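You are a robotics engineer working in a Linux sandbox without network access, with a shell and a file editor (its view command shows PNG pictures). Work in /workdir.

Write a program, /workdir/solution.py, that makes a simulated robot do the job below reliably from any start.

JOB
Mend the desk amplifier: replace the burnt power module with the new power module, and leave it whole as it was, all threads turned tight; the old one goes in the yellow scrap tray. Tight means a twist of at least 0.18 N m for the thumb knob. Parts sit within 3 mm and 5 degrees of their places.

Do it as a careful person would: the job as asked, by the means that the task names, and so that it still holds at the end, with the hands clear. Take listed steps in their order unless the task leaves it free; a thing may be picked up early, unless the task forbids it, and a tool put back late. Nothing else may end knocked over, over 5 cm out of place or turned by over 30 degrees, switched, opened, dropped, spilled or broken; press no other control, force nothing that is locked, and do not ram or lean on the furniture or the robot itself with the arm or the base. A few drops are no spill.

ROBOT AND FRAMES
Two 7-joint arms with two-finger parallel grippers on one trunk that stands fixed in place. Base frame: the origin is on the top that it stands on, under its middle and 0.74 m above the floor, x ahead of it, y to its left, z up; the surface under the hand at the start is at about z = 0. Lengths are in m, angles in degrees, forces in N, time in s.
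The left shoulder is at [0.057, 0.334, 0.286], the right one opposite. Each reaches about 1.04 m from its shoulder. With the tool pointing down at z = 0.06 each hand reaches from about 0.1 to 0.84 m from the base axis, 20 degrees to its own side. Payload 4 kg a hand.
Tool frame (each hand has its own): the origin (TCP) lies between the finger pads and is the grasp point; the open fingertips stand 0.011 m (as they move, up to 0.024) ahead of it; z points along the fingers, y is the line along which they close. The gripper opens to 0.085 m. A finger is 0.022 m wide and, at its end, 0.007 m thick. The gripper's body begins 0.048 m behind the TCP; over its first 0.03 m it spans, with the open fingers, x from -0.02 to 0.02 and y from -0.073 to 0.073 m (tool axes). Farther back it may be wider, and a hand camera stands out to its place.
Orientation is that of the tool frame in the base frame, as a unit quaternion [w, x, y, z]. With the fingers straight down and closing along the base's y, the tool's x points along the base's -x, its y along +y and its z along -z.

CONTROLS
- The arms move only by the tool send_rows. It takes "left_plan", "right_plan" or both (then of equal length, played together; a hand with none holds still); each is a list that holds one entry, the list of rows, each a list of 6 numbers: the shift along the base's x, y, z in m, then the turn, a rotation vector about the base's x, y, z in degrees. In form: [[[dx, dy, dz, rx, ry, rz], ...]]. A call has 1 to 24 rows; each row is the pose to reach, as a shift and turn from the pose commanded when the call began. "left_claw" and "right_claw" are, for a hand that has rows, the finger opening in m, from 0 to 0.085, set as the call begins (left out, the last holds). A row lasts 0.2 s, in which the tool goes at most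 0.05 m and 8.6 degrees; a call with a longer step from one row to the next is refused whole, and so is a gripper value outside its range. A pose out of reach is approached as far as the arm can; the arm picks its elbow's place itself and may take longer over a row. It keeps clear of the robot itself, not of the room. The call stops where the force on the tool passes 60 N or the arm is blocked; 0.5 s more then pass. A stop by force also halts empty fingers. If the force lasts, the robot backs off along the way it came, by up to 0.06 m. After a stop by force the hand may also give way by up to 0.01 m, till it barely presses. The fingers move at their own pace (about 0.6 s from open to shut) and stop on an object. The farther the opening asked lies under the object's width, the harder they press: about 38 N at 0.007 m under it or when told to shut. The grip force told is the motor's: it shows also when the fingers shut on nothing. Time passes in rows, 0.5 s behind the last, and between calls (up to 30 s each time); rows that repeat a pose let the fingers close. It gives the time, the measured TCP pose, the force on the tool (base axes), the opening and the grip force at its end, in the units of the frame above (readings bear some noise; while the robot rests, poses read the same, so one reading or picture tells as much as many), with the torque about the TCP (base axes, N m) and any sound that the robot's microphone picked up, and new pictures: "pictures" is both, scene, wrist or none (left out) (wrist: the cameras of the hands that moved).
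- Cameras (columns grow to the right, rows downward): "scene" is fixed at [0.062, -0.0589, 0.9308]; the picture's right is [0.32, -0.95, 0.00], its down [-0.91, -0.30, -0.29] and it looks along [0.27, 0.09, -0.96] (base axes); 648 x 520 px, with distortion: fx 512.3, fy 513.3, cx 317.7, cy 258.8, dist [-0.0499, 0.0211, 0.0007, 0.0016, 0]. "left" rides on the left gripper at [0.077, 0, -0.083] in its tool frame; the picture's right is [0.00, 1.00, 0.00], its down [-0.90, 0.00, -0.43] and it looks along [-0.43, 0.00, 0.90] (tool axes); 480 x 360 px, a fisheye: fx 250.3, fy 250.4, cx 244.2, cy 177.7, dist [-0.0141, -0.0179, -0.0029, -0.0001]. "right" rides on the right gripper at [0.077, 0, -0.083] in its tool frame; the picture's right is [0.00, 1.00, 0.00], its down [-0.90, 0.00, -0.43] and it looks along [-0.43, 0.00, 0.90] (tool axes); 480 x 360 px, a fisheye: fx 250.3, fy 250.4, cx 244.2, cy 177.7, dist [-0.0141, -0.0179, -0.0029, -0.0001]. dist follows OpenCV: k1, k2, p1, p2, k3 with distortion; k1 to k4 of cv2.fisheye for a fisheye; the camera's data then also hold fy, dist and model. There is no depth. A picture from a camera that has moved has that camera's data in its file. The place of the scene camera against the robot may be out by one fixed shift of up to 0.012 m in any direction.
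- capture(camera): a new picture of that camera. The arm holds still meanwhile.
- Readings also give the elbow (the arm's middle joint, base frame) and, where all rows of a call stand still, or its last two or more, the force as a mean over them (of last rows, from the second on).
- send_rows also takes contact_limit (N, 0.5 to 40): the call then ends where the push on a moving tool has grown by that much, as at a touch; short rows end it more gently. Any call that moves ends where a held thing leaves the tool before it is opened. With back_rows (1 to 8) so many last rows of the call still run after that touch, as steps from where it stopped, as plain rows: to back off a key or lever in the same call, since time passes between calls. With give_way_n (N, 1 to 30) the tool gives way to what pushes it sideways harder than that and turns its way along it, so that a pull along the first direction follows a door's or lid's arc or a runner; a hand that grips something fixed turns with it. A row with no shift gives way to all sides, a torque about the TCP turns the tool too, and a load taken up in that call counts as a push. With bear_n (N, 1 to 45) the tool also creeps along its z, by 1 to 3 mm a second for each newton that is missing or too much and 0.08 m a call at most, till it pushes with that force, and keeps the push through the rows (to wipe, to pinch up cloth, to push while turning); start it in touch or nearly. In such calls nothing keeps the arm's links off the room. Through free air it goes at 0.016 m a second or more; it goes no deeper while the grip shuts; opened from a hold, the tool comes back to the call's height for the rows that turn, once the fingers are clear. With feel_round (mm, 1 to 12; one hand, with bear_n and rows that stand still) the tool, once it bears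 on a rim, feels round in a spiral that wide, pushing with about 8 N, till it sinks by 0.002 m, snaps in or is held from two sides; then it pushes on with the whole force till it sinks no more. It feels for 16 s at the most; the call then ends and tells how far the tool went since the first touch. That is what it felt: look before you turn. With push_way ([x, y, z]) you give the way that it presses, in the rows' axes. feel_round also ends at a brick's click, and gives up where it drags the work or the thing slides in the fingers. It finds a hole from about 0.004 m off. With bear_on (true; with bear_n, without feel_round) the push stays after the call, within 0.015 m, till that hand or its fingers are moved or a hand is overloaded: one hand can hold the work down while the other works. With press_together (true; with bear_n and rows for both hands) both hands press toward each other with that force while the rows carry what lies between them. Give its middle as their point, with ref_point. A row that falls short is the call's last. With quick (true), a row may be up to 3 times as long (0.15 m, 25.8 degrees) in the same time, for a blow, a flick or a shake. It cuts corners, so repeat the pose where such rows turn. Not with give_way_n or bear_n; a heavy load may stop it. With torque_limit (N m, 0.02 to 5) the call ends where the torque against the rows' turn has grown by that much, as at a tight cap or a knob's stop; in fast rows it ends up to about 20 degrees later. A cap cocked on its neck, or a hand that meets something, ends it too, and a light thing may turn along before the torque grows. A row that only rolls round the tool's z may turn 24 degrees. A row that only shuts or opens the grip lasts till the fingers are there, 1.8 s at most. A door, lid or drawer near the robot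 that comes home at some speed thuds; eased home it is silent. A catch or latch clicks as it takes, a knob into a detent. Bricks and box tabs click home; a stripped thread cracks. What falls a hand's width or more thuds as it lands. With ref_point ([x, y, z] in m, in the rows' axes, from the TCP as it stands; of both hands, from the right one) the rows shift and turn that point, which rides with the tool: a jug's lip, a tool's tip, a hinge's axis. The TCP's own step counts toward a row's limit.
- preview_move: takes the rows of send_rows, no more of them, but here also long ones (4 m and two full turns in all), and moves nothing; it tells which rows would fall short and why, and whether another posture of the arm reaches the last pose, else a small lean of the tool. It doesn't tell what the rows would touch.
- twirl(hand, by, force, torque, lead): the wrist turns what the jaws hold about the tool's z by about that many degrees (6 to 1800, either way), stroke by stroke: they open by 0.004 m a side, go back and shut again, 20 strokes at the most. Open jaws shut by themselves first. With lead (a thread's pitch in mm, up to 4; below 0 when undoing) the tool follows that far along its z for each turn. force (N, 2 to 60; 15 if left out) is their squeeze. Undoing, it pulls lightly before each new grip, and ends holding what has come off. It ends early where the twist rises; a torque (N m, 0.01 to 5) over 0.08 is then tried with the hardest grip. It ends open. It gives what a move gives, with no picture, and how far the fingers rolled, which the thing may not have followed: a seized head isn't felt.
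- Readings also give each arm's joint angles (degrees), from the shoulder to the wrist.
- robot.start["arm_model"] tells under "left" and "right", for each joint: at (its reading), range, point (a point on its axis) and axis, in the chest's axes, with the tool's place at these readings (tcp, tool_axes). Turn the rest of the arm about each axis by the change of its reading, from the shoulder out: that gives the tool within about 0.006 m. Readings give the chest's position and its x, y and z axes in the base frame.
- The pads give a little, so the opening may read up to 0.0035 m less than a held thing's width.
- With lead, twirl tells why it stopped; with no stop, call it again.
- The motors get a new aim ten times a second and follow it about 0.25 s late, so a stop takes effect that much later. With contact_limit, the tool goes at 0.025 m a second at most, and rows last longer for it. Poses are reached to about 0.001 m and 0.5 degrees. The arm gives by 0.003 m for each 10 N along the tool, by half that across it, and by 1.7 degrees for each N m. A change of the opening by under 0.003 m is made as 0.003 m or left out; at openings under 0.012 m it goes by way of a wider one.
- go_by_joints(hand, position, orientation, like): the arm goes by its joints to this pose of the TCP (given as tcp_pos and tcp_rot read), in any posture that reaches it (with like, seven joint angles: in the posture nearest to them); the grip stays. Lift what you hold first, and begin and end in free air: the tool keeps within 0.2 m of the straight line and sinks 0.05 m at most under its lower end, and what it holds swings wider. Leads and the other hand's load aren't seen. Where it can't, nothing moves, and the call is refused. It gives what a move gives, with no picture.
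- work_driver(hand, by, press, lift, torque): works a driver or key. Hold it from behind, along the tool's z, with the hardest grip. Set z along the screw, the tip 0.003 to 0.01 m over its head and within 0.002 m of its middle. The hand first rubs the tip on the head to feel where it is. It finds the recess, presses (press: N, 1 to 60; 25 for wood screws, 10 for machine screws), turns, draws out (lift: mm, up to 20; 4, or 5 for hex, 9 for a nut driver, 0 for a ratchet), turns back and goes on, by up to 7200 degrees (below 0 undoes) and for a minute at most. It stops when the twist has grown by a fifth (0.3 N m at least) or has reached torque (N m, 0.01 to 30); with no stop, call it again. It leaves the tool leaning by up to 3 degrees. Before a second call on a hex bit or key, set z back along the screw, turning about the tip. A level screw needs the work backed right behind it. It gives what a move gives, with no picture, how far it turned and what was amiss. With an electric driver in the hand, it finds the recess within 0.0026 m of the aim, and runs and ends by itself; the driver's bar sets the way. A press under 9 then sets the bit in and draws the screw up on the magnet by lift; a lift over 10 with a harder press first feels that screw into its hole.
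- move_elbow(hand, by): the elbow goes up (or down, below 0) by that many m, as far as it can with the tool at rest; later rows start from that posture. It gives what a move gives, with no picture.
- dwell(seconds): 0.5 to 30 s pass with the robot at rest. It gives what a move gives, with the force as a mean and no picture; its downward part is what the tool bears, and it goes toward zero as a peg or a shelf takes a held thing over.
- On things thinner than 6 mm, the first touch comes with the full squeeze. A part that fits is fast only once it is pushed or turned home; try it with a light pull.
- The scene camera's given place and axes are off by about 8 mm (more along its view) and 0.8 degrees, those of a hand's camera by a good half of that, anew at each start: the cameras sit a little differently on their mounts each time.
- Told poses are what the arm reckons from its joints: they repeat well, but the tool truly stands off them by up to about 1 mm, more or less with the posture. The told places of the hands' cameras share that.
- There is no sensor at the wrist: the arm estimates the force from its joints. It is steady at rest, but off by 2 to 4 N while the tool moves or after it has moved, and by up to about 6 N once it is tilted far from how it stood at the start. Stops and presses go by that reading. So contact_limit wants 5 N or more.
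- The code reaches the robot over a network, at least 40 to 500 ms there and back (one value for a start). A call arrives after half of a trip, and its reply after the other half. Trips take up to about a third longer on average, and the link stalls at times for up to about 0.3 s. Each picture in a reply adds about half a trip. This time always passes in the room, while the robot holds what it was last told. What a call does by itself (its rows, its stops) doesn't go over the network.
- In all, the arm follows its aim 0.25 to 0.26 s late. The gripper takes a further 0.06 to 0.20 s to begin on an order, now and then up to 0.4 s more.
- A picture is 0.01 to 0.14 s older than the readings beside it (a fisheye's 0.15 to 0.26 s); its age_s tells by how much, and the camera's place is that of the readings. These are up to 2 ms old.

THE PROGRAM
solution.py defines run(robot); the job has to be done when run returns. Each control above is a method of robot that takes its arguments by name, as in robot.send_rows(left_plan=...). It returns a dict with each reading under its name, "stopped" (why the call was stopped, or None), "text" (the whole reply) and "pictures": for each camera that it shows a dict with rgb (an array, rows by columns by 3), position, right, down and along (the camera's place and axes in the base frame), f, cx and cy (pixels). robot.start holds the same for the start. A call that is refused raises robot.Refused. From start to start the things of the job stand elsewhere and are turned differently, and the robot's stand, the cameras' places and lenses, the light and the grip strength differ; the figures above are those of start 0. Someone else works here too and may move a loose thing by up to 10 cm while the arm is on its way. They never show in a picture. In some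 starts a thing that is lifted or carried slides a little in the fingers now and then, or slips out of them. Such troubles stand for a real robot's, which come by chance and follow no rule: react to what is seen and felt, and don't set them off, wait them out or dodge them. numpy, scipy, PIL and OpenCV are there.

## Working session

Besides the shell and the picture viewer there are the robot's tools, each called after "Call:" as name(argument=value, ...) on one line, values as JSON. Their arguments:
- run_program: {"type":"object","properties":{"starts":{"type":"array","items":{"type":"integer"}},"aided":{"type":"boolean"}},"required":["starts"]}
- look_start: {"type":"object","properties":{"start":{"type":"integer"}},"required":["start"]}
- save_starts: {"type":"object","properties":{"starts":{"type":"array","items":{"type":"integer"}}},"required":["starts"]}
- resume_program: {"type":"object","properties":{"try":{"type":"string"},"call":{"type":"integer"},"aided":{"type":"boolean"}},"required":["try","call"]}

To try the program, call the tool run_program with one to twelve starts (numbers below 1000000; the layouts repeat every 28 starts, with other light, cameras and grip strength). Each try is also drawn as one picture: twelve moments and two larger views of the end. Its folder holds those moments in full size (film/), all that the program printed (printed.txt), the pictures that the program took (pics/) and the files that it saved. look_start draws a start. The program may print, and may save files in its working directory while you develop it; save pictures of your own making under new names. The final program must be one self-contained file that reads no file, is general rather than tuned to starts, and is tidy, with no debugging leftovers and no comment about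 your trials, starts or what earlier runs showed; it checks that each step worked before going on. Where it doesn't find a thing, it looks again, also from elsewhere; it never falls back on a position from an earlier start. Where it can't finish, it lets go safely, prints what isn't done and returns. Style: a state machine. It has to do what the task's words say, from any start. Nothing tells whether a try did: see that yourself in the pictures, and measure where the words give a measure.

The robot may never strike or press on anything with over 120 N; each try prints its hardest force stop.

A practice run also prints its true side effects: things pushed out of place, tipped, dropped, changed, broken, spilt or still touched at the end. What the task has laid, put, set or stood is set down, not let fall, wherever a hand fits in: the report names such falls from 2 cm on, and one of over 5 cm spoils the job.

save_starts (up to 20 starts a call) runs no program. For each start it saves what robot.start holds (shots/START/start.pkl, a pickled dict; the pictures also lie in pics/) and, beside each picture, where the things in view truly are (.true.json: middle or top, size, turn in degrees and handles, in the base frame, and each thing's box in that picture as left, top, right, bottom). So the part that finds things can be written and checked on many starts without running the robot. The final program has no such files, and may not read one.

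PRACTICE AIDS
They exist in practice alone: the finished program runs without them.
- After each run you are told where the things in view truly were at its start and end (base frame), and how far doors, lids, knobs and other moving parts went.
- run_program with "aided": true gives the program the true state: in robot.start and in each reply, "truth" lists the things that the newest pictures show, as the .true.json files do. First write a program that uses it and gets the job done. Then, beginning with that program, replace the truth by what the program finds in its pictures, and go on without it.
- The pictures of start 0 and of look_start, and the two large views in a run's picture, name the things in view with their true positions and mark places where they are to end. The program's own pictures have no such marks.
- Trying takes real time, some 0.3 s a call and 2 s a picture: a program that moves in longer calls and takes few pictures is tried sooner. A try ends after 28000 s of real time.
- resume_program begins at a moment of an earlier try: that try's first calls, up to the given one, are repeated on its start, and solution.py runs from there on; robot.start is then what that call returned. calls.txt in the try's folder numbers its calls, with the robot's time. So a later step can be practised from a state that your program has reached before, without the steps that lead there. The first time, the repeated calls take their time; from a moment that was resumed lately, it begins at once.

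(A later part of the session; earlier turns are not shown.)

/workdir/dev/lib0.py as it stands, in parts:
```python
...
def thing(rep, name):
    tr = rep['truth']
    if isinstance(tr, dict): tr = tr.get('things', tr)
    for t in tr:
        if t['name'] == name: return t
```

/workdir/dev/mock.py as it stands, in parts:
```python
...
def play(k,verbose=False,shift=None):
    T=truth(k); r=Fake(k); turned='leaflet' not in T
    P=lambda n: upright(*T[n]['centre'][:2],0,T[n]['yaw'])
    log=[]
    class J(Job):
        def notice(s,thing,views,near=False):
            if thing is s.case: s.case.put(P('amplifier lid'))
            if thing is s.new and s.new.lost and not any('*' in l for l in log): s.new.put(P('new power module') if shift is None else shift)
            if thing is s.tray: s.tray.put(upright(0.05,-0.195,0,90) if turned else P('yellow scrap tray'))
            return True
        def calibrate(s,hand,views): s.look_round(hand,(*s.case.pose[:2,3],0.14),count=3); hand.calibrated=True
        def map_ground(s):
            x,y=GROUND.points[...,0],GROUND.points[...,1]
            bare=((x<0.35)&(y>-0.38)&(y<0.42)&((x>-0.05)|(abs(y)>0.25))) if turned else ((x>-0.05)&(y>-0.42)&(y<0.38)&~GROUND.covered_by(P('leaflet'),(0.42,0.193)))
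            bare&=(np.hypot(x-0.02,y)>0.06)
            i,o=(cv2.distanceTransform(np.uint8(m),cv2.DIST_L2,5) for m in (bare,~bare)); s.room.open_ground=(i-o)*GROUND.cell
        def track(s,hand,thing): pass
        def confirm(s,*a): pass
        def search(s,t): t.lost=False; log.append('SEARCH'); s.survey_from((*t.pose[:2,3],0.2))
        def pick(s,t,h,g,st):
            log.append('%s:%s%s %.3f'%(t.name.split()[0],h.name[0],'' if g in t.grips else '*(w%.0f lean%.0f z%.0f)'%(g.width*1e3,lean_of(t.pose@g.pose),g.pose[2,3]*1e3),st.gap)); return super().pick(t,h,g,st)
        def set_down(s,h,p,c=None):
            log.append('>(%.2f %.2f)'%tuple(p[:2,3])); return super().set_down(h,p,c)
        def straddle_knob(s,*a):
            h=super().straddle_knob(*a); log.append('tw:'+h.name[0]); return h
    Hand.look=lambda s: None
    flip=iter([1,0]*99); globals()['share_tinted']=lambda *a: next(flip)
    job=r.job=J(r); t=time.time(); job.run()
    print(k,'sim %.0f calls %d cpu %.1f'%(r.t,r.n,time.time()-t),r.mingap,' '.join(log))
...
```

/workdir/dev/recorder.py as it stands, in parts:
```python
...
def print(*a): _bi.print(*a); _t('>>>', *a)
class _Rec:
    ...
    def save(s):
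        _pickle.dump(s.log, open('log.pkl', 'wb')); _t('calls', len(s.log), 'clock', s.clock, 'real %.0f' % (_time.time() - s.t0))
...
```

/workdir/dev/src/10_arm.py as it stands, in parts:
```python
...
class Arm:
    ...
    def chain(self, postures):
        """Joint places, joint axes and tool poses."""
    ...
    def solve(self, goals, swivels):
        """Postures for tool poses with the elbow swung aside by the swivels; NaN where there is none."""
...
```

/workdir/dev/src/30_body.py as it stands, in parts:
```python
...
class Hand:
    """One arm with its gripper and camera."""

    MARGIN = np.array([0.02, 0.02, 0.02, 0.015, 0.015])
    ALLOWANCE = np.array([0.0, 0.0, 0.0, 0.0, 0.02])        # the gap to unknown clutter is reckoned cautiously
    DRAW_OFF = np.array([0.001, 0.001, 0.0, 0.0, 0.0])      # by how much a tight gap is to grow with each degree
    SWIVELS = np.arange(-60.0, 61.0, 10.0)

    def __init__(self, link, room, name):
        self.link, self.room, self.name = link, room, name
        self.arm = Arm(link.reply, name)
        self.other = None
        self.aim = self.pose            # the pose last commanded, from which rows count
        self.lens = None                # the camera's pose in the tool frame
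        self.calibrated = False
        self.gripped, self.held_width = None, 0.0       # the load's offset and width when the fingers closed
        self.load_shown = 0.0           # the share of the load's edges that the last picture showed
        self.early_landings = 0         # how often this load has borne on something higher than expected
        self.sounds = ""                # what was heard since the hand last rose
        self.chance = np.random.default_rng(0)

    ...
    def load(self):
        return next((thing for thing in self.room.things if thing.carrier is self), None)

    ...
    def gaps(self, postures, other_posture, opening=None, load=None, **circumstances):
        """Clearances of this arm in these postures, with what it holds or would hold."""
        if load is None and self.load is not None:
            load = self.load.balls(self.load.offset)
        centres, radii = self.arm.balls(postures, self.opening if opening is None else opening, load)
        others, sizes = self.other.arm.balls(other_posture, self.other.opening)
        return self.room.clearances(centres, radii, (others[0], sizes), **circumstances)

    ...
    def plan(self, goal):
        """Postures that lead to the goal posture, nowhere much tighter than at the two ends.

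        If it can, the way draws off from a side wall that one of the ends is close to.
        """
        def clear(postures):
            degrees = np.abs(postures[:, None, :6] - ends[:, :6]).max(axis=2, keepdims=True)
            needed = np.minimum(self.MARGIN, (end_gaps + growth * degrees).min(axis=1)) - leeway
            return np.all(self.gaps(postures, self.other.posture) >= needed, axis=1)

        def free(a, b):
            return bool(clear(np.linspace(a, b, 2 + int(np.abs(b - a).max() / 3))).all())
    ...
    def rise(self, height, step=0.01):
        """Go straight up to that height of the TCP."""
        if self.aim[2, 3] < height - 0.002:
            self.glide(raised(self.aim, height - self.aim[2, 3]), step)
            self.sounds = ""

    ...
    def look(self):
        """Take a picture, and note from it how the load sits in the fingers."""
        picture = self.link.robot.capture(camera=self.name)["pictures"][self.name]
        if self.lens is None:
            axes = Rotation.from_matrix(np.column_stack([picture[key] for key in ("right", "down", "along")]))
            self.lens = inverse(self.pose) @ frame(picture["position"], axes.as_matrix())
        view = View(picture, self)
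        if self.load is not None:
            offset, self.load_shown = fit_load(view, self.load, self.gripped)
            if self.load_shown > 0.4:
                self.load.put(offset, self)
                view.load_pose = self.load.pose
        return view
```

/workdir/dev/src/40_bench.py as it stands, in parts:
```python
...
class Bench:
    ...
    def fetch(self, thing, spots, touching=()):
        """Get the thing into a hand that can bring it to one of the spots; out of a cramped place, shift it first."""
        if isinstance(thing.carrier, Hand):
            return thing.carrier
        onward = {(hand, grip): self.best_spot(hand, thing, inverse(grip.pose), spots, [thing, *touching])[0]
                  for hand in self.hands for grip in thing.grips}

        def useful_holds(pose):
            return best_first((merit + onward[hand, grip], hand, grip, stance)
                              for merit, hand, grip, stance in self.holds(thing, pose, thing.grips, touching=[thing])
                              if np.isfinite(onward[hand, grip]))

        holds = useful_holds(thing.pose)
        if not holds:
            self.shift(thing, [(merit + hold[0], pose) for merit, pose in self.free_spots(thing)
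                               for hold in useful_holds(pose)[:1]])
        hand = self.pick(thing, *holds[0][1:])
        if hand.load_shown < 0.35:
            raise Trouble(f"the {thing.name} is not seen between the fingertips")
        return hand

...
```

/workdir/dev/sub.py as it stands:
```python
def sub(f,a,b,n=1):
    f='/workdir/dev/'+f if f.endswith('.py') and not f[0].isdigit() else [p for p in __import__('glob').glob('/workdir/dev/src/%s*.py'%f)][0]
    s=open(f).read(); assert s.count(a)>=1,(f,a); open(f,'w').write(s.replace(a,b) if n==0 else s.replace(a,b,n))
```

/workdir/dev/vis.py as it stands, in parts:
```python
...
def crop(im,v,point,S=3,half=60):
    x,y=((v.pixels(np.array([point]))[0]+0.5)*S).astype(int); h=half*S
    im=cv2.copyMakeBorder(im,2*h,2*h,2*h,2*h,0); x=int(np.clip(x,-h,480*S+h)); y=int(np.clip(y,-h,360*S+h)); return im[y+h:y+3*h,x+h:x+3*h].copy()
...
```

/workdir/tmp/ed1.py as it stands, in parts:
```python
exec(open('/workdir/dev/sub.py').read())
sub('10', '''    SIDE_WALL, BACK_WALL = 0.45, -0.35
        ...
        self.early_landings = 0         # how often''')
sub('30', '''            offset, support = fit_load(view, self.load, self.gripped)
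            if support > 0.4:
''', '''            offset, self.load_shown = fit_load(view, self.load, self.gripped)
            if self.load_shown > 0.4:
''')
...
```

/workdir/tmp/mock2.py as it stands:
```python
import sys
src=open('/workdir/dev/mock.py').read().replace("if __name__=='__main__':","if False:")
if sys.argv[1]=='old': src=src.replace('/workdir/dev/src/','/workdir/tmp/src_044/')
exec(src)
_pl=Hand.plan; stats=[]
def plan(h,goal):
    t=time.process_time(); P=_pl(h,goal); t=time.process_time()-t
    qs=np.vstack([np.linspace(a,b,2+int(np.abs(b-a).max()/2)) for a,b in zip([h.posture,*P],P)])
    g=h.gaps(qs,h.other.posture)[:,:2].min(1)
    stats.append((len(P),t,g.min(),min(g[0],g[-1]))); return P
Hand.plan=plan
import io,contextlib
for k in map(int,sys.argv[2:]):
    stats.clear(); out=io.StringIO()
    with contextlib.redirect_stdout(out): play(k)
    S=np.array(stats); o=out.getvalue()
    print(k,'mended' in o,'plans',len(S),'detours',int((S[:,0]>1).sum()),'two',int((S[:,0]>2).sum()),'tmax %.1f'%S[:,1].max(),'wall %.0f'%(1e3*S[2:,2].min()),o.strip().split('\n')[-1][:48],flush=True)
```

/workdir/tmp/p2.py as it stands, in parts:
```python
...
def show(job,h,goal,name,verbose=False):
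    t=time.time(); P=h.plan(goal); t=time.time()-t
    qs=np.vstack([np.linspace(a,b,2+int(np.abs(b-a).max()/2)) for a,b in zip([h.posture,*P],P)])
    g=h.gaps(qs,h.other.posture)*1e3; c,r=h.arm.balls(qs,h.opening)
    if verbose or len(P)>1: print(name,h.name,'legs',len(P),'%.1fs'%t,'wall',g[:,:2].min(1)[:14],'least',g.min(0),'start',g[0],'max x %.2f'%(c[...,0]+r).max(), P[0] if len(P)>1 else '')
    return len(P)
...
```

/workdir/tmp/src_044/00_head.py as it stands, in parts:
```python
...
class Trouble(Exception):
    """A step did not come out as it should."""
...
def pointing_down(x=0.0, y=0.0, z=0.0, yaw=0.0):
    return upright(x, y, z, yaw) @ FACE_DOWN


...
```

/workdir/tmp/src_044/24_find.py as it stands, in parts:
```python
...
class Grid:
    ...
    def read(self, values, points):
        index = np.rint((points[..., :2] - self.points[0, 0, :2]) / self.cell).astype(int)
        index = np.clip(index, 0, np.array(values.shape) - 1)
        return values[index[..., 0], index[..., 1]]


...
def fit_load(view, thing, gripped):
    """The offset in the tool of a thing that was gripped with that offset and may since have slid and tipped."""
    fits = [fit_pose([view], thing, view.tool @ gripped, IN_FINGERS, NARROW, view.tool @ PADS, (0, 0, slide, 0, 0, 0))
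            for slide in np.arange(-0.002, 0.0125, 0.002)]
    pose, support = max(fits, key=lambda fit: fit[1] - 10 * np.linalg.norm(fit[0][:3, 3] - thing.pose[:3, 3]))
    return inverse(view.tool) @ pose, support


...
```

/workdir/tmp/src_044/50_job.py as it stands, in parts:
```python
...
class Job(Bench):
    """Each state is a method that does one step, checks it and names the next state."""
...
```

```bash
cd /workdir; kill -- -$(cat /tmp/bash_jobs.1000/33f79cbcbc90/pid) 2>/dev/null; cat > tmp/ed2.py <<'EOF'
exec(open('/workdir/dev/sub.py').read())
sub('40', '''        if hand.load_shown < 0.35:
            raise Trouble(f"the {thing.name} is not seen between the fingertips")
''', '''        if thing is self.knob and not hand.load_shown:      # it alone is small enough to slide behind the pads
            raise Trouble("the thumb knob is not seen between the fingertips")
''')
sub('30', '''        self.load_shown = 0.0           # the share of the load's edges that the last picture showed
''', '''        self.load_shown = False         # whether the last picture showed the load between the pads
''')
sub('30', '''            offset, self.load_shown = fit_load(view, self.load, self.gripped)
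            if self.load_shown > 0.4:
''', '''            offset, support = fit_load(view, self.load, self.gripped)
            self.load_shown = support > 0.4
            if self.load_shown:
''')
sub('30', '''np.array([0.001, 0.001, 0.0, 0.0, 0.0])      # by how much a tight gap is to grow with each degree''',
 '''np.array([0.001, 0.001, 0.0, 0.0, 0.001])    # by how much a tight gap is to grow with each degree''')
sub('30', '''draws off from a side wall that one of the ends is close to.''', '''draws off from a side wall or from clutter that one of the ends is close to.''')
EOF
python3 tmp/ed2.py; sed -i 's/Hand.look=lambda s: None/Hand.look=lambda s: setattr(s,"load_shown",True)/' dev/mock.py; awk 'length>120' dev/src/*.py
sed -i "s/'least',g.min(0)/'clutter',g[:10,4],'least',g.min(0)/" tmp/p2.py; python3 tmp/p2.py
export OMP_NUM_THREADS=1 OPENBLAS_NUM_THREADS=1
(python3 tmp/mock2.py new $(seq 0 13) > tmp/mn1.txt 2>&1 & python3 tmp/mock2.py new $(seq 14 27) > tmp/mn2.txt 2>&1 & wait); paste -d'|' <(cat tmp/mo1.txt tmp/mo2.txt | cut -c1-75) <(cat tmp/mn1.txt tmp/mn2.txt| cut -c1-75)
```

```text
114 right legs 2 0.0s wall [ 0.  8. 16. 23. 31. 38. 46. 53. 60. 68. 68. 66. 65. 64.] clutter [-11.  -8.  -5.  -2.   1.   4.   8.  12.  16.  20.] least [612.   0.  63. 269. -11.] start [612.   0.  63. 269. -11.] max x 0.60 [  30.   21.   39.   86.  -13.   78. -152.]
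85 right legs 2 0.0s wall [13. 19. 26. 32. 39. 45. 52. 58. 64. 71. 77. 77. 76. 74.] clutter [-12. -10.  -8.  -6.  -3.  -0.   3.   7.  10.  14.] least [601.  13.  63. 268. -12.] start [601.  13.  63. 268. -12.] max x 0.59 [  32.   20.   40.   87.  -13.   77. -152.]
21 right legs 2 0.0s wall [-175. -174. -173. -172. -170. -167. -164. -161. -157. -153. -148. -144. -138. -133.] clutter [ 47.  58.  69.  79.  89. 100. 109. 118. 127. 136.] least [ 648. -175.   63.  327.   47.] start [ 720. -175.   63.  327.   47.] max x 0.49 [ 65. -15.  29.  83.  25. 101. 145.]
20 right legs 2 0.1s wall [-136. -134. -132. -130. -127. -124. -121. -117. -113. -108. -104.  -98.  -93.  -88.] clutter [ 51.  65.  79.  93. 107. 120. 134. 148. 162. 175.] least [ 645. -136.   63.  331.   51.] start [ 645. -136.   63.  331.   51.] max x 0.46 [ 82. -14.  51.  64.  27. 103. 117.]
16 right legs 2 0.0s wall [49. 49. 49. 49. 49. 49. 49. 49. 49. 49. 49. 49. 50. 50.] clutter [41. 41. 42. 42. 43. 45. 46. 48. 50. 52.] least [600.  30.  63. 321.  41.] start [600.  49.  63. 321.  41.] max x 0.55 [  24.   14.   31.   83.   -7.   85. -159.]
49 right legs 2 0.1s wall [-162. -161. -160. -159. -156. -154. -151. -147. -143. -138. -133. -128. -122. -116.] clutter [ 33.  49.  64.  80.  96. 112. 128. 144. 159. 175.] least [ 692. -162.   63.  313.   33.] start [ 702. -162.   63.  313.   33.] max x 0.50 [ 84. -18.  56.  61.  32. 104. 125.]
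19 right legs 2 0.1s wall [78. 77. 77. 76. 76. 76. 76. 76. 76. 76. 76. 76. 77. 77.] clutter [76. 75. 73. 72. 71. 70. 69. 68. 67. 67.] least [450.  22.  63. 346.  66.] start [450.  78.  63. 356.  76.] max x 0.52 [  32.    5.   23.   66.   -2.  109. -132.]
53 right legs 2 0.0s wall [25. 30. 36. 42. 47. 53. 58. 64. 69. 75. 81. 87. 87. 84.] clutter [10. 12. 13. 15. 17. 20. 23. 26. 29. 33.] least [583.  21.  63. 290.  10.] start [583.  25.  63. 290.  10.] max x 0.54 [  44.   15.   51.   91.  -12.   79. -151.]
29 right legs 2 0.0s wall [12. 20. 27. 34. 41. 48. 55. 62. 69. 76. 76. 73. 71. 68.] clutter [33. 35. 38. 41. 44. 48. 51. 55. 59. 64.] least [614.  12.  63. 313.  33.] start [614.  12.  63. 313.  33.] max x 0.60 [  31.   19.   40.   80.  -12.   85. -155.]
136 parks
stuck16 right legs 2 0.1s wall [-3. -1.  1.  4.  6. 10. 13. 17. 22. 22. 23. 24. 25. 27.] clutter [284. 276. 269. 262. 255. 248. 241. 234. 227. 221.] least [514.  -3.  63. 189. -91.] start [715.  -3.  63. 564. 284.] max x 0.50 [ 78.   8.  60.  85.  -7.  91. 120.]
0 True plans 36 detours 3 two 0 tmax 0.0 wall 17 0 sim 729 calls 138 cpu 15|0 True plans 36 detours 3 two 0 tmax 0.0 wall 17 0 sim 729 calls 138 cpu 6.
1 True plans 33 detours 5 two 0 tmax 0.1 wall 17 1 sim 718 calls 132 cpu 14|1 True plans 33 detours 5 two 0 tmax 0.1 wall 17 1 sim 718 calls 132 cpu 6.
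2 True plans 37 detours 8 two 0 tmax 0.1 wall 17 2 sim 762 calls 151 cpu 36|2 True plans 37 detours 8 two 0 tmax 0.1 wall 17 2 sim 762 calls 151 cpu 16
3 True plans 36 detours 7 two 0 tmax 0.1 wall 18 3 sim 733 calls 138 cpu 15|3 True plans 36 detours 7 two 0 tmax 0.1 wall 18 3 sim 733 calls 138 cpu 6.
4 True plans 35 detours 6 two 0 tmax 0.1 wall 17 4 sim 741 calls 134 cpu 16|4 True plans 35 detours 6 two 0 tmax 0.1 wall 17 4 sim 741 calls 134 cpu 7.
5 True plans 36 detours 6 two 0 tmax 0.1 wall 18 5 sim 742 calls 137 cpu 15|5 True plans 36 detours 6 two 0 tmax 0.1 wall 18 5 sim 742 calls 137 cpu 7.
6 True plans 36 detours 7 two 0 tmax 0.1 wall 20 6 sim 734 calls 139 cpu 14|6 True plans 36 detours 7 two 0 tmax 0.1 wall 20 6 sim 734 calls 139 cpu 7.
7 True plans 34 detours 5 two 0 tmax 0.1 wall 19 7 sim 748 calls 133 cpu 15|7 True plans 34 detours 5 two 0 tmax 0.1 wall 19 7 sim 748 calls 133 cpu 8.
8 True plans 36 detours 6 two 0 tmax 0.1 wall 19 8 sim 744 calls 138 cpu 15|8 True plans 36 detours 6 two 0 tmax 0.1 wall 19 8 sim 744 calls 138 cpu 6.
9 True plans 39 detours 8 two 0 tmax 0.1 wall 17 9 sim 781 calls 158 cpu 41|9 True plans 39 detours 8 two 0 tmax 0.1 wall 17 9 sim 781 calls 158 cpu 19
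10 True plans 36 detours 6 two 0 tmax 0.1 wall 17 10 sim 747 calls 139 cpu |10 True plans 36 detours 6 two 0 tmax 0.1 wall 17 10 sim 747 calls 139 cpu 
11 True plans 36 detours 7 two 0 tmax 0.1 wall 17 11 sim 745 calls 137 cpu |11 True plans 36 detours 7 two 0 tmax 0.1 wall 17 11 sim 745 calls 137 cpu 
12 True plans 36 detours 8 two 0 tmax 0.2 wall 18 12 sim 752 calls 141 cpu |12 True plans 36 detours 8 two 0 tmax 0.2 wall 18 12 sim 752 calls 141 cpu 
13 True plans 36 detours 5 two 0 tmax 0.0 wall 17 13 sim 746 calls 140 cpu |13 True plans 36 detours 5 two 0 tmax 0.0 wall 17 13 sim 746 calls 140 cpu 
14 True plans 37 detours 10 two 0 tmax 0.1 wall 20 14 sim 775 calls 152 cpu|14 True plans 37 detours 10 two 0 tmax 0.1 wall 20 14 sim 775 calls 152 cpu
15 True plans 36 detours 5 two 0 tmax 0.1 wall 17 15 sim 730 calls 137 cpu |15 True plans 36 detours 5 two 0 tmax 0.1 wall 17 15 sim 730 calls 137 cpu 
16 True plans 34 detours 5 two 0 tmax 0.1 wall 17 16 sim 738 calls 134 cpu |16 True plans 34 detours 5 two 0 tmax 0.1 wall 17 16 sim 738 calls 134 cpu 
17 True plans 36 detours 9 two 0 tmax 0.1 wall 17 17 sim 747 calls 140 cpu |17 True plans 36 detours 9 two 0 tmax 0.1 wall 17 17 sim 747 calls 140 cpu 
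18 True plans 36 detours 7 two 0 tmax 0.1 wall 17 18 sim 742 calls 140 cpu |18 True plans 36 detours 7 two 0 tmax 0.1 wall 17 18 sim 742 calls 140 cpu 
19 True plans 33 detours 6 two 0 tmax 0.1 wall 21 19 sim 746 calls 132 cpu |19 True plans 33 detours 6 two 0 tmax 0.1 wall 21 19 sim 746 calls 132 cpu 
20 True plans 36 detours 7 two 0 tmax 0.1 wall 17 20 sim 752 calls 143 cpu |20 True plans 36 detours 7 two 0 tmax 0.1 wall 17 20 sim 752 calls 143 cpu 
21 True plans 37 detours 11 two 0 tmax 0.1 wall 19 21 sim 757 calls 145 cpu|21 True plans 37 detours 11 two 0 tmax 0.1 wall 19 21 sim 757 calls 145 cpu
22 True plans 34 detours 8 two 0 tmax 0.1 wall 17 22 sim 736 calls 135 cpu |22 True plans 34 detours 8 two 0 tmax 0.1 wall 17 22 sim 736 calls 135 cpu 
23 True plans 36 detours 4 two 0 tmax 0.0 wall 17 23 sim 733 calls 139 cpu |23 True plans 36 detours 4 two 0 tmax 0.0 wall 17 23 sim 733 calls 139 cpu 
24 True plans 35 detours 5 two 0 tmax 0.1 wall 17 24 sim 736 calls 135 cpu |24 True plans 35 detours 5 two 0 tmax 0.1 wall 17 24 sim 736 calls 135 cpu 
25 True plans 38 detours 8 two 0 tmax 0.1 wall 17 25 sim 768 calls 154 cpu |25 True plans 38 detours 8 two 0 tmax 0.1 wall 17 25 sim 768 calls 154 cpu 
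26 True plans 35 detours 7 two 0 tmax 0.1 wall 17 26 sim 734 calls 137 cpu |26 True plans 35 detours 7 two 0 tmax 0.1 wall 17 26 sim 734 calls 137 cpu 
27 True plans 36 detours 5 two 0 tmax 0.0 wall 17 27 sim 737 calls 140 cpu |27 True plans 36 detours 5 two 0 tmax 0.0 wall 17 27 sim 737 calls 140 cpu 
```

```bash
cd /workdir; cat > tmp/p3.py <<'EOF'
import pickle,glob,time,sys
exec(''.join(open(f).read() for f in sorted(glob.glob('/workdir/dev/src/*.py'))))
np.set_printoptions(precision=0,suppress=True,linewidth=220)
st=pickle.load(open('/workdir/runs/048_start114/log.pkl','rb'))[0]['rep']
for cg in (0.001,0.002,0.003):
    Hand.DRAW_OFF=np.array([0.001,0.001,0,0,cg])
    rng=np.random.default_rng(1); out=[]
    while len(out)<150:
        class R:
            start=dict(st)
            class Refused(Exception): pass
        job=Job(R); h=job.hands[1]
        q=h.arm.solve(pointing_down(rng.uniform(0.38,0.56),rng.uniform(-0.378,-0.3),rng.uniform(0.255,0.34)),np.array([rng.uniform(-35,35)]))[0]
        if np.isnan(q).any(): continue
        R.start['right_joint angles']=list(q); R.start['left_joint angles']=list(job.hands[0].parked_posture)
        g0=h.gaps(q[None],h.other.posture)[0]
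        if not -0.003<g0[1]<0.015: continue
        P=h.plan(h.parked_posture)
        qs=np.vstack([np.linspace(a,b,2+int(np.abs(b-a).max())) for a,b in zip([q,*P],P)])
        g=h.gaps(qs,h.other.posture)*1e3; t=h.arm.chain(qs)[2][:,:3,3]
        side=np.linalg.norm(t[:,:2]-t[0,:2],axis=1); rise=t[:,2]-t[0,2]
        out.append((len(P),g[0,1],g[10,1],g[20:,1].min(),g[0,4],side[np.argmax(g[:,4]>0)]*1e3,rise.min()*1e3))
    O=np.array(out); print(cg,'legs',np.bincount(O[:,0].astype(int)),'wall@10deg min',O[:,2].min().round(1),'after 20deg min',O[:,3].min().round(1),'sideways before above clutter: median/max',np.median(O[O[:,4]<0,5]).round(),O[:,5].max().round(),'sink',O[:,6].min().round())
EOF
python3 tmp/p3.py
```

```text
0.001 legs [ 0 63 87] wall@10deg min 7.7 after 20deg min 17.3 sideways before above clutter: median/max 11.0 63.0 sink -14.0
0.002 legs [ 0 63 87] wall@10deg min 7.7 after 20deg min 17.3 sideways before above clutter: median/max 9.0 46.0 sink -14.0
0.003 legs [ 0 63 86  1] wall@10deg min 9.0 after 20deg min 17.3 sideways before above clutter: median/max 8.0 99.0 sink -14.0
```

```bash
cd /workdir; sed -i 's/np.array(\[0.001, 0.001, 0.0, 0.0, 0.001\])/np.array([0.001, 0.001, 0.0, 0.0, 0.002])/' dev/src/30_body.py; export OMP_NUM_THREADS=1 OPENBLAS_NUM_THREADS=1
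(python3 tmp/mock2.py new $(seq 0 13) > tmp/mn1.txt 2>&1 & python3 tmp/mock2.py new $(seq 14 27) > tmp/mn2.txt 2>&1 & wait); diff <(cat tmp/mo1.txt tmp/mo2.txt | sed 's/tmax [0-9.]* //; s/ cpu.*//') <(cat tmp/mn1.txt tmp/mn2.txt | sed 's/tmax [0-9.]* //; s/ cpu.*//') && echo "same plans"; awk 'length>120' dev/src/*.py; dev/build.sh final; cp solution.py tmp/final_049.py; rm -rf tmp/src_049; cp -r dev/src tmp/src_049; diff tmp/final_044.py solution.py; python3 -m pyflakes solution.py 2>&1 | head -3
```

```text
same plans
2032 solution.py
266c266
<     SIDE_WALL, BACK_WALL = 0.45, -0.35
---
>     SIDE_WALL, BACK_WALL, FRONT_WALL = 0.45, -0.35, 0.68
307c307
<         stand = [x - self.BACK_WALL, self.PLATE.distance(far)]
---
>         stand = [x - self.BACK_WALL, self.FRONT_WALL - x, self.PLATE.distance(far)]
1131a1132
>     DRAW_OFF = np.array([0.001, 0.001, 0.0, 0.0, 0.002])    # by how much a tight gap is to grow with each degree
1141a1143
>         self.load_shown = False         # whether the last picture showed the load between the pads
1234,1236c1236,1243
<         """Postures that lead to the goal posture, nowhere much tighter than at the two ends."""
<         def gaps(postures):
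<             return self.gaps(postures, self.other.posture)
---
>         """Postures that lead to the goal posture, nowhere much tighter than at the two ends.
> 
>         If it can, the way draws off from a side wall or from clutter that one of the ends is close to.
>         """
>         def clear(postures):
>             degrees = np.abs(postures[:, None, :6] - ends[:, :6]).max(axis=2, keepdims=True)
>             needed = np.minimum(self.MARGIN, (end_gaps + growth * degrees).min(axis=1)) - leeway
>             return np.all(self.gaps(postures, self.other.posture) >= needed, axis=1)
1239c1246
<             return bool(np.all(gaps(np.linspace(a, b, 2 + int(np.abs(b - a).max() / 3))) >= needed))
---
>             return bool(clear(np.linspace(a, b, 2 + int(np.abs(b - a).max() / 3))).all())
1242,1243c1249,1251
<         for leeway in (0.003, 0.008):
<             needed = np.minimum(self.MARGIN, gaps(np.array([here, goal])).min(axis=0)) - leeway
---
>         ends = np.array([here, goal])
>         end_gaps = self.gaps(ends, self.other.posture)
>         for growth, leeway in ((self.DRAW_OFF, 0.003), (0.0, 0.003), (0.0, 0.008)):
1248c1256
<             for via in vias[np.all(gaps(vias) >= needed, axis=1)][:80]:
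---
>             for via in vias[clear(vias)][:80]:
1386c1394,1395
<             if support > 0.4:
---
>             self.load_shown = support > 0.4
>             if self.load_shown:
1663c1672,1675
<         return self.pick(thing, *holds[0][1:])
---
>         hand = self.pick(thing, *holds[0][1:])
>         if thing is self.knob and not hand.load_shown:      # it alone is small enough to slide behind the pads
>             raise Trouble("the thumb knob is not seen between the fingertips")
>         return hand
python3.13: No module named pyflakes
```

```bash
cd /workdir; cat tmp/seat.py | head -40; python3 - <<'EOF'
from PIL import Image
im=Image.open('/workdir/runs/047_start111/film.png'); print(im.size); im.crop((0,400,1280,1000)).save('/workdir/tmp/e111.png')
EOF
```

```text
import sys,glob,json,cv2,numpy as np
ims=[]
for d in sorted(glob.glob('/workdir/runs/%s_start*'%sys.argv[1]),key=lambda d:int(d.split('start')[1])):
    fs=sorted(glob.glob(d+'/pics/*.png')); best=None
    for f in fs[::-1]:
        im=cv2.imread(f).astype(int); c=im[40:260,120:360]; b,g,r=c[...,0],c[...,1],c[...,2]
        green=((g>r+12)&(g>b+8)).mean(); blue=((b>r+12)&(b>g+2)).mean()
        if green>0.06 and blue<0.06: best=f; break
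    im=cv2.resize(cv2.imread(best)[30:290,110:370],(400,400),interpolation=cv2.INTER_CUBIC)
    cv2.putText(im,d.split('_')[-1]+' '+best.split('/')[-1],(5,20),0,0.6,(0,255,255),2); ims.append(im)
while len(ims)%4: ims.append(np.zeros_like(ims[0]))
cv2.imwrite('/workdir/tmp/m1.png',np.vstack([np.hstack(ims[i:i+4]) for i in range(0,len(ims),4)]))
(1280, 1000)
```

View /workdir/tmp/e111.png

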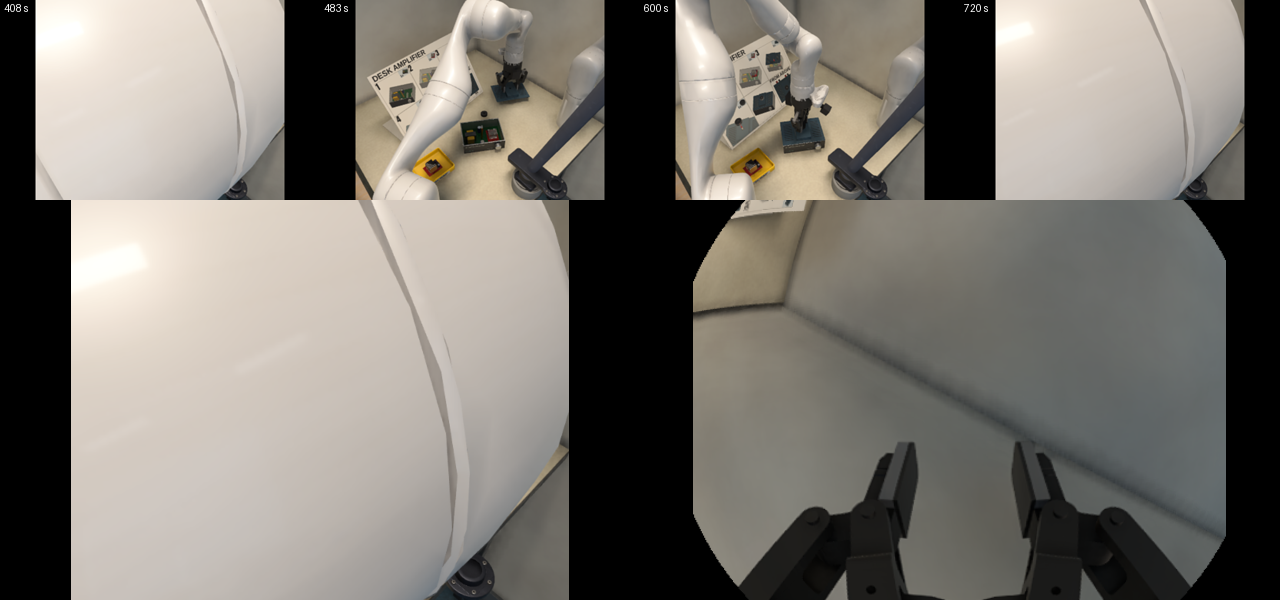

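Call:
run_program(starts=[114,117,118,119,120,121,122,123,124,125,126,127], aided=false)

```text
start 114: the program ran to its end; ended at 822 s after 212 calls; force stops 0; side effects: none; picture: runs/049_start114/film.png
truly, at the start (base frame, m): amplifier case middle [0.207, -0.037, 0.04], turned -9.0 degrees; amplifier lid middle [0.207, -0.036, 0.055], turned -9.0 degrees; new power module middle [0.066, -0.22, 0.018], turned 94.0 degrees; thumb knob middle [0.207, -0.036, 0.075], turned -9.0 degrees; scrap tray top [0.25, 0.195, 0.004], turned -90.0 degrees; leaflet middle [0.463, -0.02, 0.133], turned -98.0 degrees; yellow scrap tray middle [0.25, 0.195, 0.012], turned -90.0 degrees; lid middle [0.42, 0.47, 0.23], turned -70.0 degrees; water bottle middle [0.42, 0.47, 0.127], turned -70.0 degrees
truly, at the end (base frame, m): amplifier case middle [0.206, -0.037, 0.04], turned -9.0 degrees; amplifier lid middle [0.207, -0.037, 0.055], turned -9.0 degrees; thumb knob middle [0.206, -0.037, 0.075], turned -106.0 degrees; burnt power module middle [0.251, 0.195, 0.022], turned 0.0 degrees; scrap tray top [0.25, 0.195, 0.004], turned -90.0 degrees
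While trying to plug the new module in: the new module was shifted to where it can be gripped.
The amplifier is mended.

start 117: the program ran to its end; ended at 730 s after 194 calls; force stops 0; side effects: none; picture: runs/049_start117/film.png
truly, at the start (base frame, m): amplifier case middle [0.19, 0.019, 0.04], turned -104.0 degrees; amplifier lid middle [0.19, 0.019, 0.055], turned -104.0 degrees; new power module middle [0.219, -0.153, 0.018], turned -98.0 degrees; thumb knob middle [0.19, 0.019, 0.075], turned -104.0 degrees; scrap tray top [0.25, 0.195, 0.004], turned -90.0 degrees; leaflet middle [0.468, -0.036, 0.133], turned -75.0 degrees; lid middle [0.42, 0.47, 0.23], turned -70.0 degrees; water bottle middle [0.42, 0.47, 0.127], turned -70.0 degrees; parts bin middle [0.62, 0.5, 0.083], turned -90.0 degrees; yellow scrap tray middle [0.25, 0.195, 0.012], turned -90.0 degrees; mug middle [0.28, 0.48, 0.068], turned -120.0 degrees; yellow mini breadboard middle [0.685, 0.53, 0.028], turned -78.0 degrees
truly, at the end (base frame, m): amplifier case middle [0.189, 0.019, 0.04], turned -103.0 degrees; amplifier lid middle [0.19, 0.019, 0.055], turned -103.0 degrees; thumb knob middle [0.19, 0.019, 0.075], turned 145.0 degrees; burnt power module middle [0.25, 0.197, 0.022], turned -90.0 degrees; scrap tray top [0.25, 0.195, 0.004], turned -90.0 degrees
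The amplifier is mended.

start 118: the program ran to its end; ended at 747 s after 199 calls; force stops 0; side effects: none; picture: runs/049_start118/film.png
truly, at the start (base frame, m): amplifier case middle [0.215, 0.023, 0.04], turned -91.0 degrees; amplifier lid middle [0.215, 0.023, 0.055], turned -91.0 degrees; new power module middle [0.121, -0.137, 0.018], turned -89.0 degrees; thumb knob middle [0.215, 0.023, 0.075], turned -91.0 degrees; scrap tray top [0.25, 0.195, 0.004], turned -90.0 degrees; leaflet middle [0.466, 0.087, 0.133], turned -84.0 degrees; lid middle [0.42, 0.47, 0.23], turned -70.0 degrees; water bottle middle [0.42, 0.47, 0.127], turned -70.0 degrees; yellow scrap tray middle [0.25, 0.195, 0.012], turned -90.0 degrees; mug middle [0.28, 0.48, 0.068], turned -120.0 degrees
truly, at the end (base frame, m): amplifier case middle [0.215, 0.023, 0.04], turned -91.0 degrees; amplifier lid middle [0.215, 0.023, 0.055], turned -91.0 degrees; thumb knob middle [0.215, 0.023, 0.075], turned 36.0 degrees; burnt power module middle [0.249, 0.196, 0.022], turned -45.0 degrees; scrap tray top [0.25, 0.195, 0.004], turned -90.0 degrees
While trying to put the lid back on: the lid stands elsewhere now.
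The amplifier is mended.

start 119: the program ran to its end; ended at 817 s after 200 calls; force stops 0; side effects: none; picture: runs/049_start119/film.png
truly, at the start (base frame, m): amplifier case middle [0.193, 0.08, 0.04], turned 80.0 degrees; amplifier lid middle [0.192, 0.08, 0.055], turned 80.0 degrees; new power module middle [0.221, 0.289, 0.018], turned 118.0 degrees; thumb knob middle [0.192, 0.08, 0.075], turned 80.0 degrees; scrap tray top [0.05, -0.195, 0.004], turned 90.0 degrees
truly, at the end (base frame, m): amplifier case middle [0.193, 0.08, 0.04], turned 80.0 degrees; amplifier lid middle [0.192, 0.081, 0.055], turned 80.0 degrees; thumb knob middle [0.192, 0.08, 0.075], turned 96.0 degrees; burnt power module middle [0.05, -0.196, 0.022], turned -135.0 degrees; scrap tray top [0.05, -0.195, 0.004], turned 90.0 degrees
While trying to plug the new module in: the new module stands elsewhere now.
The amplifier is mended.

start 120: the program ran to its end; ended at 740 s after 201 calls; force stops 0; side effects: none; picture: runs/049_start120/film.png
truly, at the start (base frame, m): amplifier case middle [0.203, 0.017, 0.04], turned -117.0 degrees; amplifier lid middle [0.203, 0.017, 0.055], turned -117.0 degrees; new power module middle [0.247, -0.168, 0.018], turned 34.0 degrees; thumb knob middle [0.203, 0.017, 0.075], turned -117.0 degrees; scrap tray top [0.25, 0.195, 0.004], turned -90.0 degrees; lid middle [0.42, 0.47, 0.23], turned -70.0 degrees; water bottle middle [0.42, 0.47, 0.127], turned -70.0 degrees; leaflet middle [0.494, 0.071, 0.133], turned -111.0 degrees; yellow scrap tray middle [0.25, 0.195, 0.012], turned -90.0 degrees; mug middle [0.28, 0.48, 0.068], turned -120.0 degrees
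truly, at the end (base frame, m): amplifier case middle [0.202, 0.018, 0.04], turned -117.0 degrees; amplifier lid middle [0.202, 0.017, 0.055], turned -117.0 degrees; new power module middle [0.184, -0.018, 0.025], turned -117.0 degrees; thumb knob middle [0.202, 0.017, 0.075], turned -179.0 degrees; burnt power module middle [0.249, 0.195, 0.022], turned 180.0 degrees; scrap tray top [0.25, 0.195, 0.004], turned -90.0 degrees
truly, parts that move: kitchen scale tare button slides from 0 (shut) to 2 (open) mm: -0 at the start, -0 to -0 on the way, -0 at the end
While trying to set the thumb knob on its stud: the thumb knob stands elsewhere now.
The amplifier is mended.

start 121: the program ran to its end; ended at 801 s after 209 calls; force stops 0; side effects: none; picture: runs/049_start121/film.png
truly, at the start (base frame, m): amplifier case middle [0.258, 0.008, 0.04], turned -117.0 degrees; amplifier lid middle [0.259, 0.008, 0.055], turned -117.0 degrees; new power module middle [0.093, -0.063, 0.018], turned -165.0 degrees; thumb knob middle [0.259, 0.008, 0.075], turned -117.0 degrees; scrap tray top [0.25, 0.195, 0.004], turned -90.0 degrees; leaflet middle [0.502, 0.102, 0.133], turned -82.0 degrees; lid middle [0.42, 0.47, 0.23], turned -70.0 degrees; water bottle middle [0.42, 0.47, 0.127], turned -70.0 degrees; yellow scrap tray middle [0.25, 0.195, 0.012], turned -90.0 degrees; parts bin middle [0.62, 0.5, 0.083], turned -90.0 degrees; mug middle [0.28, 0.48, 0.068], turned -120.0 degrees; black mini breadboard middle [0.685, 0.472, 0.028], turned -98.0 degrees; yellow mini breadboard middle [0.685, 0.53, 0.028], turned -78.0 degrees
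truly, at the end (base frame, m): amplifier case middle [0.257, 0.008, 0.04], turned -118.0 degrees; amplifier lid middle [0.258, 0.007, 0.055], turned -118.0 degrees; thumb knob middle [0.258, 0.007, 0.075], turned 155.0 degrees; burnt power module middle [0.25, 0.195, 0.022], turned -180.0 degrees; scrap tray top [0.25, 0.195, 0.004], turned -90.0 degrees
truly, parts that move: kitchen scale tare button slides from 0 (shut) to 2 (open) mm: -0 at the start, -0 to -0 on the way, -0 at the end
While trying to plug the new module in: the new module was shifted to where it can be gripped.
The amplifier is mended.

start 122: the program ran to its end; ended at 740 s after 192 calls; force stops 0; side effects: none; picture: runs/049_start122/film.png
truly, at the start (base frame, m): amplifier case middle [0.206, 0.01, 0.04], turned -126.0 degrees; amplifier lid middle [0.207, 0.01, 0.055], turned -126.0 degrees; new power module middle [0.182, -0.135, 0.018], turned 80.0 degrees; thumb knob middle [0.207, 0.01, 0.075], turned -126.0 degrees; scrap tray top [0.25, 0.195, 0.004], turned -90.0 degrees; lid middle [0.42, 0.47, 0.23], turned -70.0 degrees; leaflet middle [0.472, 0.041, 0.133], turned -82.0 degrees; water bottle middle [0.42, 0.47, 0.127], turned -70.0 degrees; yellow scrap tray middle [0.25, 0.195, 0.012], turned -90.0 degrees; mug middle [0.28, 0.48, 0.068], turned -120.0 degrees
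truly, at the end (base frame, m): amplifier case middle [0.206, 0.01, 0.04], turned -126.0 degrees; amplifier lid middle [0.206, 0.01, 0.055], turned -126.0 degrees; new power module middle [0.183, -0.022, 0.025], turned -126.0 degrees; thumb knob middle [0.206, 0.01, 0.075], turned 150.0 degrees; burnt power module middle [0.25, 0.195, 0.022], turned 180.0 degrees; scrap tray top [0.25, 0.195, 0.004], turned -90.0 degrees
truly, parts that move: kitchen scale tare button slides from 0 (shut) to 2 (open) mm: -0 at the start, -0 to -0 on the way, -0 at the end
The amplifier is mended.

start 123: the program ran to its end; ended at 810 s after 192 calls; force stops 0; side effects: none; picture: runs/049_start123/film.png
truly, at the start (base frame, m): amplifier case middle [0.202, 0.028, 0.04], turned -96.0 degrees; amplifier lid middle [0.203, 0.028, 0.055], turned -96.0 degrees; new power module middle [0.23, -0.137, 0.018], turned 130.0 degrees; thumb knob middle [0.203, 0.028, 0.075], turned -96.0 degrees; scrap tray top [0.25, 0.195, 0.004], turned -90.0 degrees; lid middle [0.42, 0.47, 0.23], turned -70.0 degrees; leaflet middle [0.503, -0.052, 0.133], turned -87.0 degrees; water bottle middle [0.42, 0.47, 0.127], turned -70.0 degrees; parts bin middle [0.62, 0.5, 0.083], turned -90.0 degrees; yellow mini breadboard middle [0.685, 0.53, 0.028], turned -78.0 degrees; mug middle [0.28, 0.48, 0.068], turned -120.0 degrees; yellow scrap tray middle [0.25, 0.195, 0.012], turned -90.0 degrees
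truly, at the end (base frame, m): amplifier case middle [0.202, 0.027, 0.04], turned -96.0 degrees; amplifier lid middle [0.203, 0.028, 0.055], turned -96.0 degrees; thumb knob middle [0.203, 0.027, 0.075], turned 165.0 degrees; burnt power module middle [0.25, 0.197, 0.022], turned -90.0 degrees; scrap tray top [0.25, 0.195, 0.004], turned -90.0 degrees
truly, parts that move: kitchen scale tare button slides from 0 (shut) to 2 (open) mm: -0 at the start, -0 to -0 on the way, -0 at the end
The amplifier is mended.

start 124: the program ran to its end; ended at 734 s after 192 calls; force stops 0; side effects: none; picture: runs/049_start124/film.png
truly, at the start (base frame, m): amplifier case middle [0.178, -0.03, 0.04], turned -131.0 degrees; amplifier lid middle [0.178, -0.031, 0.055], turned -131.0 degrees; new power module middle [0.099, -0.184, 0.018], turned -55.0 degrees; thumb knob middle [0.178, -0.031, 0.075], turned -131.0 degrees; scrap tray top [0.25, 0.195, 0.004], turned -90.0 degrees; leaflet middle [0.442, -0.134, 0.133], turned -103.0 degrees; yellow scrap tray middle [0.25, 0.195, 0.012], turned -90.0 degrees; lid middle [0.42, 0.47, 0.23], turned -70.0 degrees; water bottle middle [0.42, 0.47, 0.127], turned -70.0 degrees
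truly, at the end (base frame, m): amplifier case middle [0.177, -0.031, 0.04], turned -131.0 degrees; amplifier lid middle [0.178, -0.031, 0.055], turned -131.0 degrees; new power module middle [0.151, -0.061, 0.025], turned -131.0 degrees; thumb knob middle [0.178, -0.031, 0.075], turned -128.0 degrees; burnt power module middle [0.25, 0.195, 0.022], turned -180.0 degrees; scrap tray top [0.25, 0.196, 0.004], turned -90.0 degrees
truly, parts that move: kitchen scale tare button slides from 0 (shut) to 2 (open) mm: -0 at the start, -0 to -0 on the way, -0 at the end
The amplifier is mended.

start 125: the program ran to its end; ended at 794 s after 198 calls; force stops 0; side effects: none; picture: runs/049_start125/film.png
truly, at the start (base frame, m): amplifier case middle [0.237, -0.029, 0.04], turned -123.0 degrees; amplifier lid middle [0.237, -0.029, 0.055], turned -123.0 degrees; new power module middle [0.178, -0.257, 0.018], turned -136.0 degrees; thumb knob middle [0.237, -0.029, 0.075], turned -123.0 degrees; scrap tray top [0.25, 0.195, 0.004], turned -90.0 degrees; leaflet middle [0.528, 0.028, 0.133], turned -79.0 degrees; yellow scrap tray middle [0.25, 0.195, 0.012], turned -90.0 degrees; lid middle [0.42, 0.47, 0.23], turned -70.0 degrees; water bottle middle [0.42, 0.47, 0.127], turned -70.0 degrees
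truly, at the end (base frame, m): amplifier case middle [0.236, -0.03, 0.04], turned -123.0 degrees; amplifier lid middle [0.236, -0.03, 0.055], turned -123.0 degrees; thumb knob middle [0.236, -0.03, 0.075], turned -127.0 degrees; burnt power module middle [0.249, 0.196, 0.022], turned -90.0 degrees; scrap tray top [0.25, 0.195, 0.004], turned -90.0 degrees
While trying to plug the new module in: the new module stands elsewhere now.
The amplifier is mended.

start 126: the program ran to its end; ended at 761 s after 209 calls; force stops 0; side effects: none; picture: runs/049_start126/film.png
truly, at the start (base frame, m): amplifier case middle [0.181, 0.006, 0.04], turned -80.0 degrees; amplifier lid middle [0.181, 0.006, 0.055], turned -80.0 degrees; new power module middle [0.11, -0.228, 0.018], turned 68.0 degrees; thumb knob middle [0.181, 0.006, 0.075], turned -80.0 degrees; scrap tray top [0.25, 0.195, 0.004], turned -90.0 degrees; leaflet middle [0.444, -0.107, 0.133], turned -76.0 degrees; lid middle [0.42, 0.47, 0.23], turned -70.0 degrees; water bottle middle [0.42, 0.47, 0.127], turned -70.0 degrees; yellow scrap tray middle [0.25, 0.195, 0.012], turned -90.0 degrees; parts bin middle [0.62, 0.5, 0.083], turned -90.0 degrees; mug middle [0.28, 0.48, 0.068], turned -120.0 degrees; yellow mini breadboard middle [0.685, 0.53, 0.028], turned -78.0 degrees
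truly, at the end (base frame, m): amplifier case middle [0.18, 0.006, 0.04], turned -81.0 degrees; amplifier lid middle [0.18, 0.006, 0.055], turned -81.0 degrees; thumb knob middle [0.181, 0.006, 0.075], turned -142.0 degrees; burnt power module middle [0.25, 0.196, 0.022], turned -45.0 degrees; scrap tray top [0.25, 0.195, 0.004], turned -90.0 degrees
While trying to plug the new module in: the new module was shifted to where it can be gripped.
The amplifier is mended.

start 127: the program ran to its end; ended at 707 s after 196 calls; force stops 0; side effects: none; picture: runs/049_start127/film.png
truly, at the start (base frame, m): amplifier case middle [0.222, -0.077, 0.04], turned -95.0 degrees; amplifier lid middle [0.222, -0.077, 0.055], turned -95.0 degrees; new power module middle [0.116, 0.108, 0.018], turned -44.0 degrees; thumb knob middle [0.222, -0.077, 0.075], turned -95.0 degrees; scrap tray top [0.25, 0.195, 0.004], turned -90.0 degrees; leaflet middle [0.479, 0.11, 0.133], turned -80.0 degrees; lid middle [0.42, 0.47, 0.23], turned -70.0 degrees; yellow scrap tray middle [0.25, 0.195, 0.012], turned -90.0 degrees; water bottle middle [0.42, 0.47, 0.127], turned -70.0 degrees
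truly, at the end (base frame, m): amplifier case middle [0.222, -0.077, 0.04], turned -95.0 degrees; amplifier lid middle [0.223, -0.078, 0.055], turned -95.0 degrees; thumb knob middle [0.222, -0.077, 0.075], turned -58.0 degrees; burnt power module middle [0.25, 0.196, 0.022], turned -46.0 degrees; scrap tray top [0.25, 0.195, 0.004], turned -90.0 degrees
The amplifier is mended.
```

```bash
cd /workdir; python3 tmp/seat.py 049; cp tmp/m1.png tmp/seat049.png
```

```text
(no output)
```

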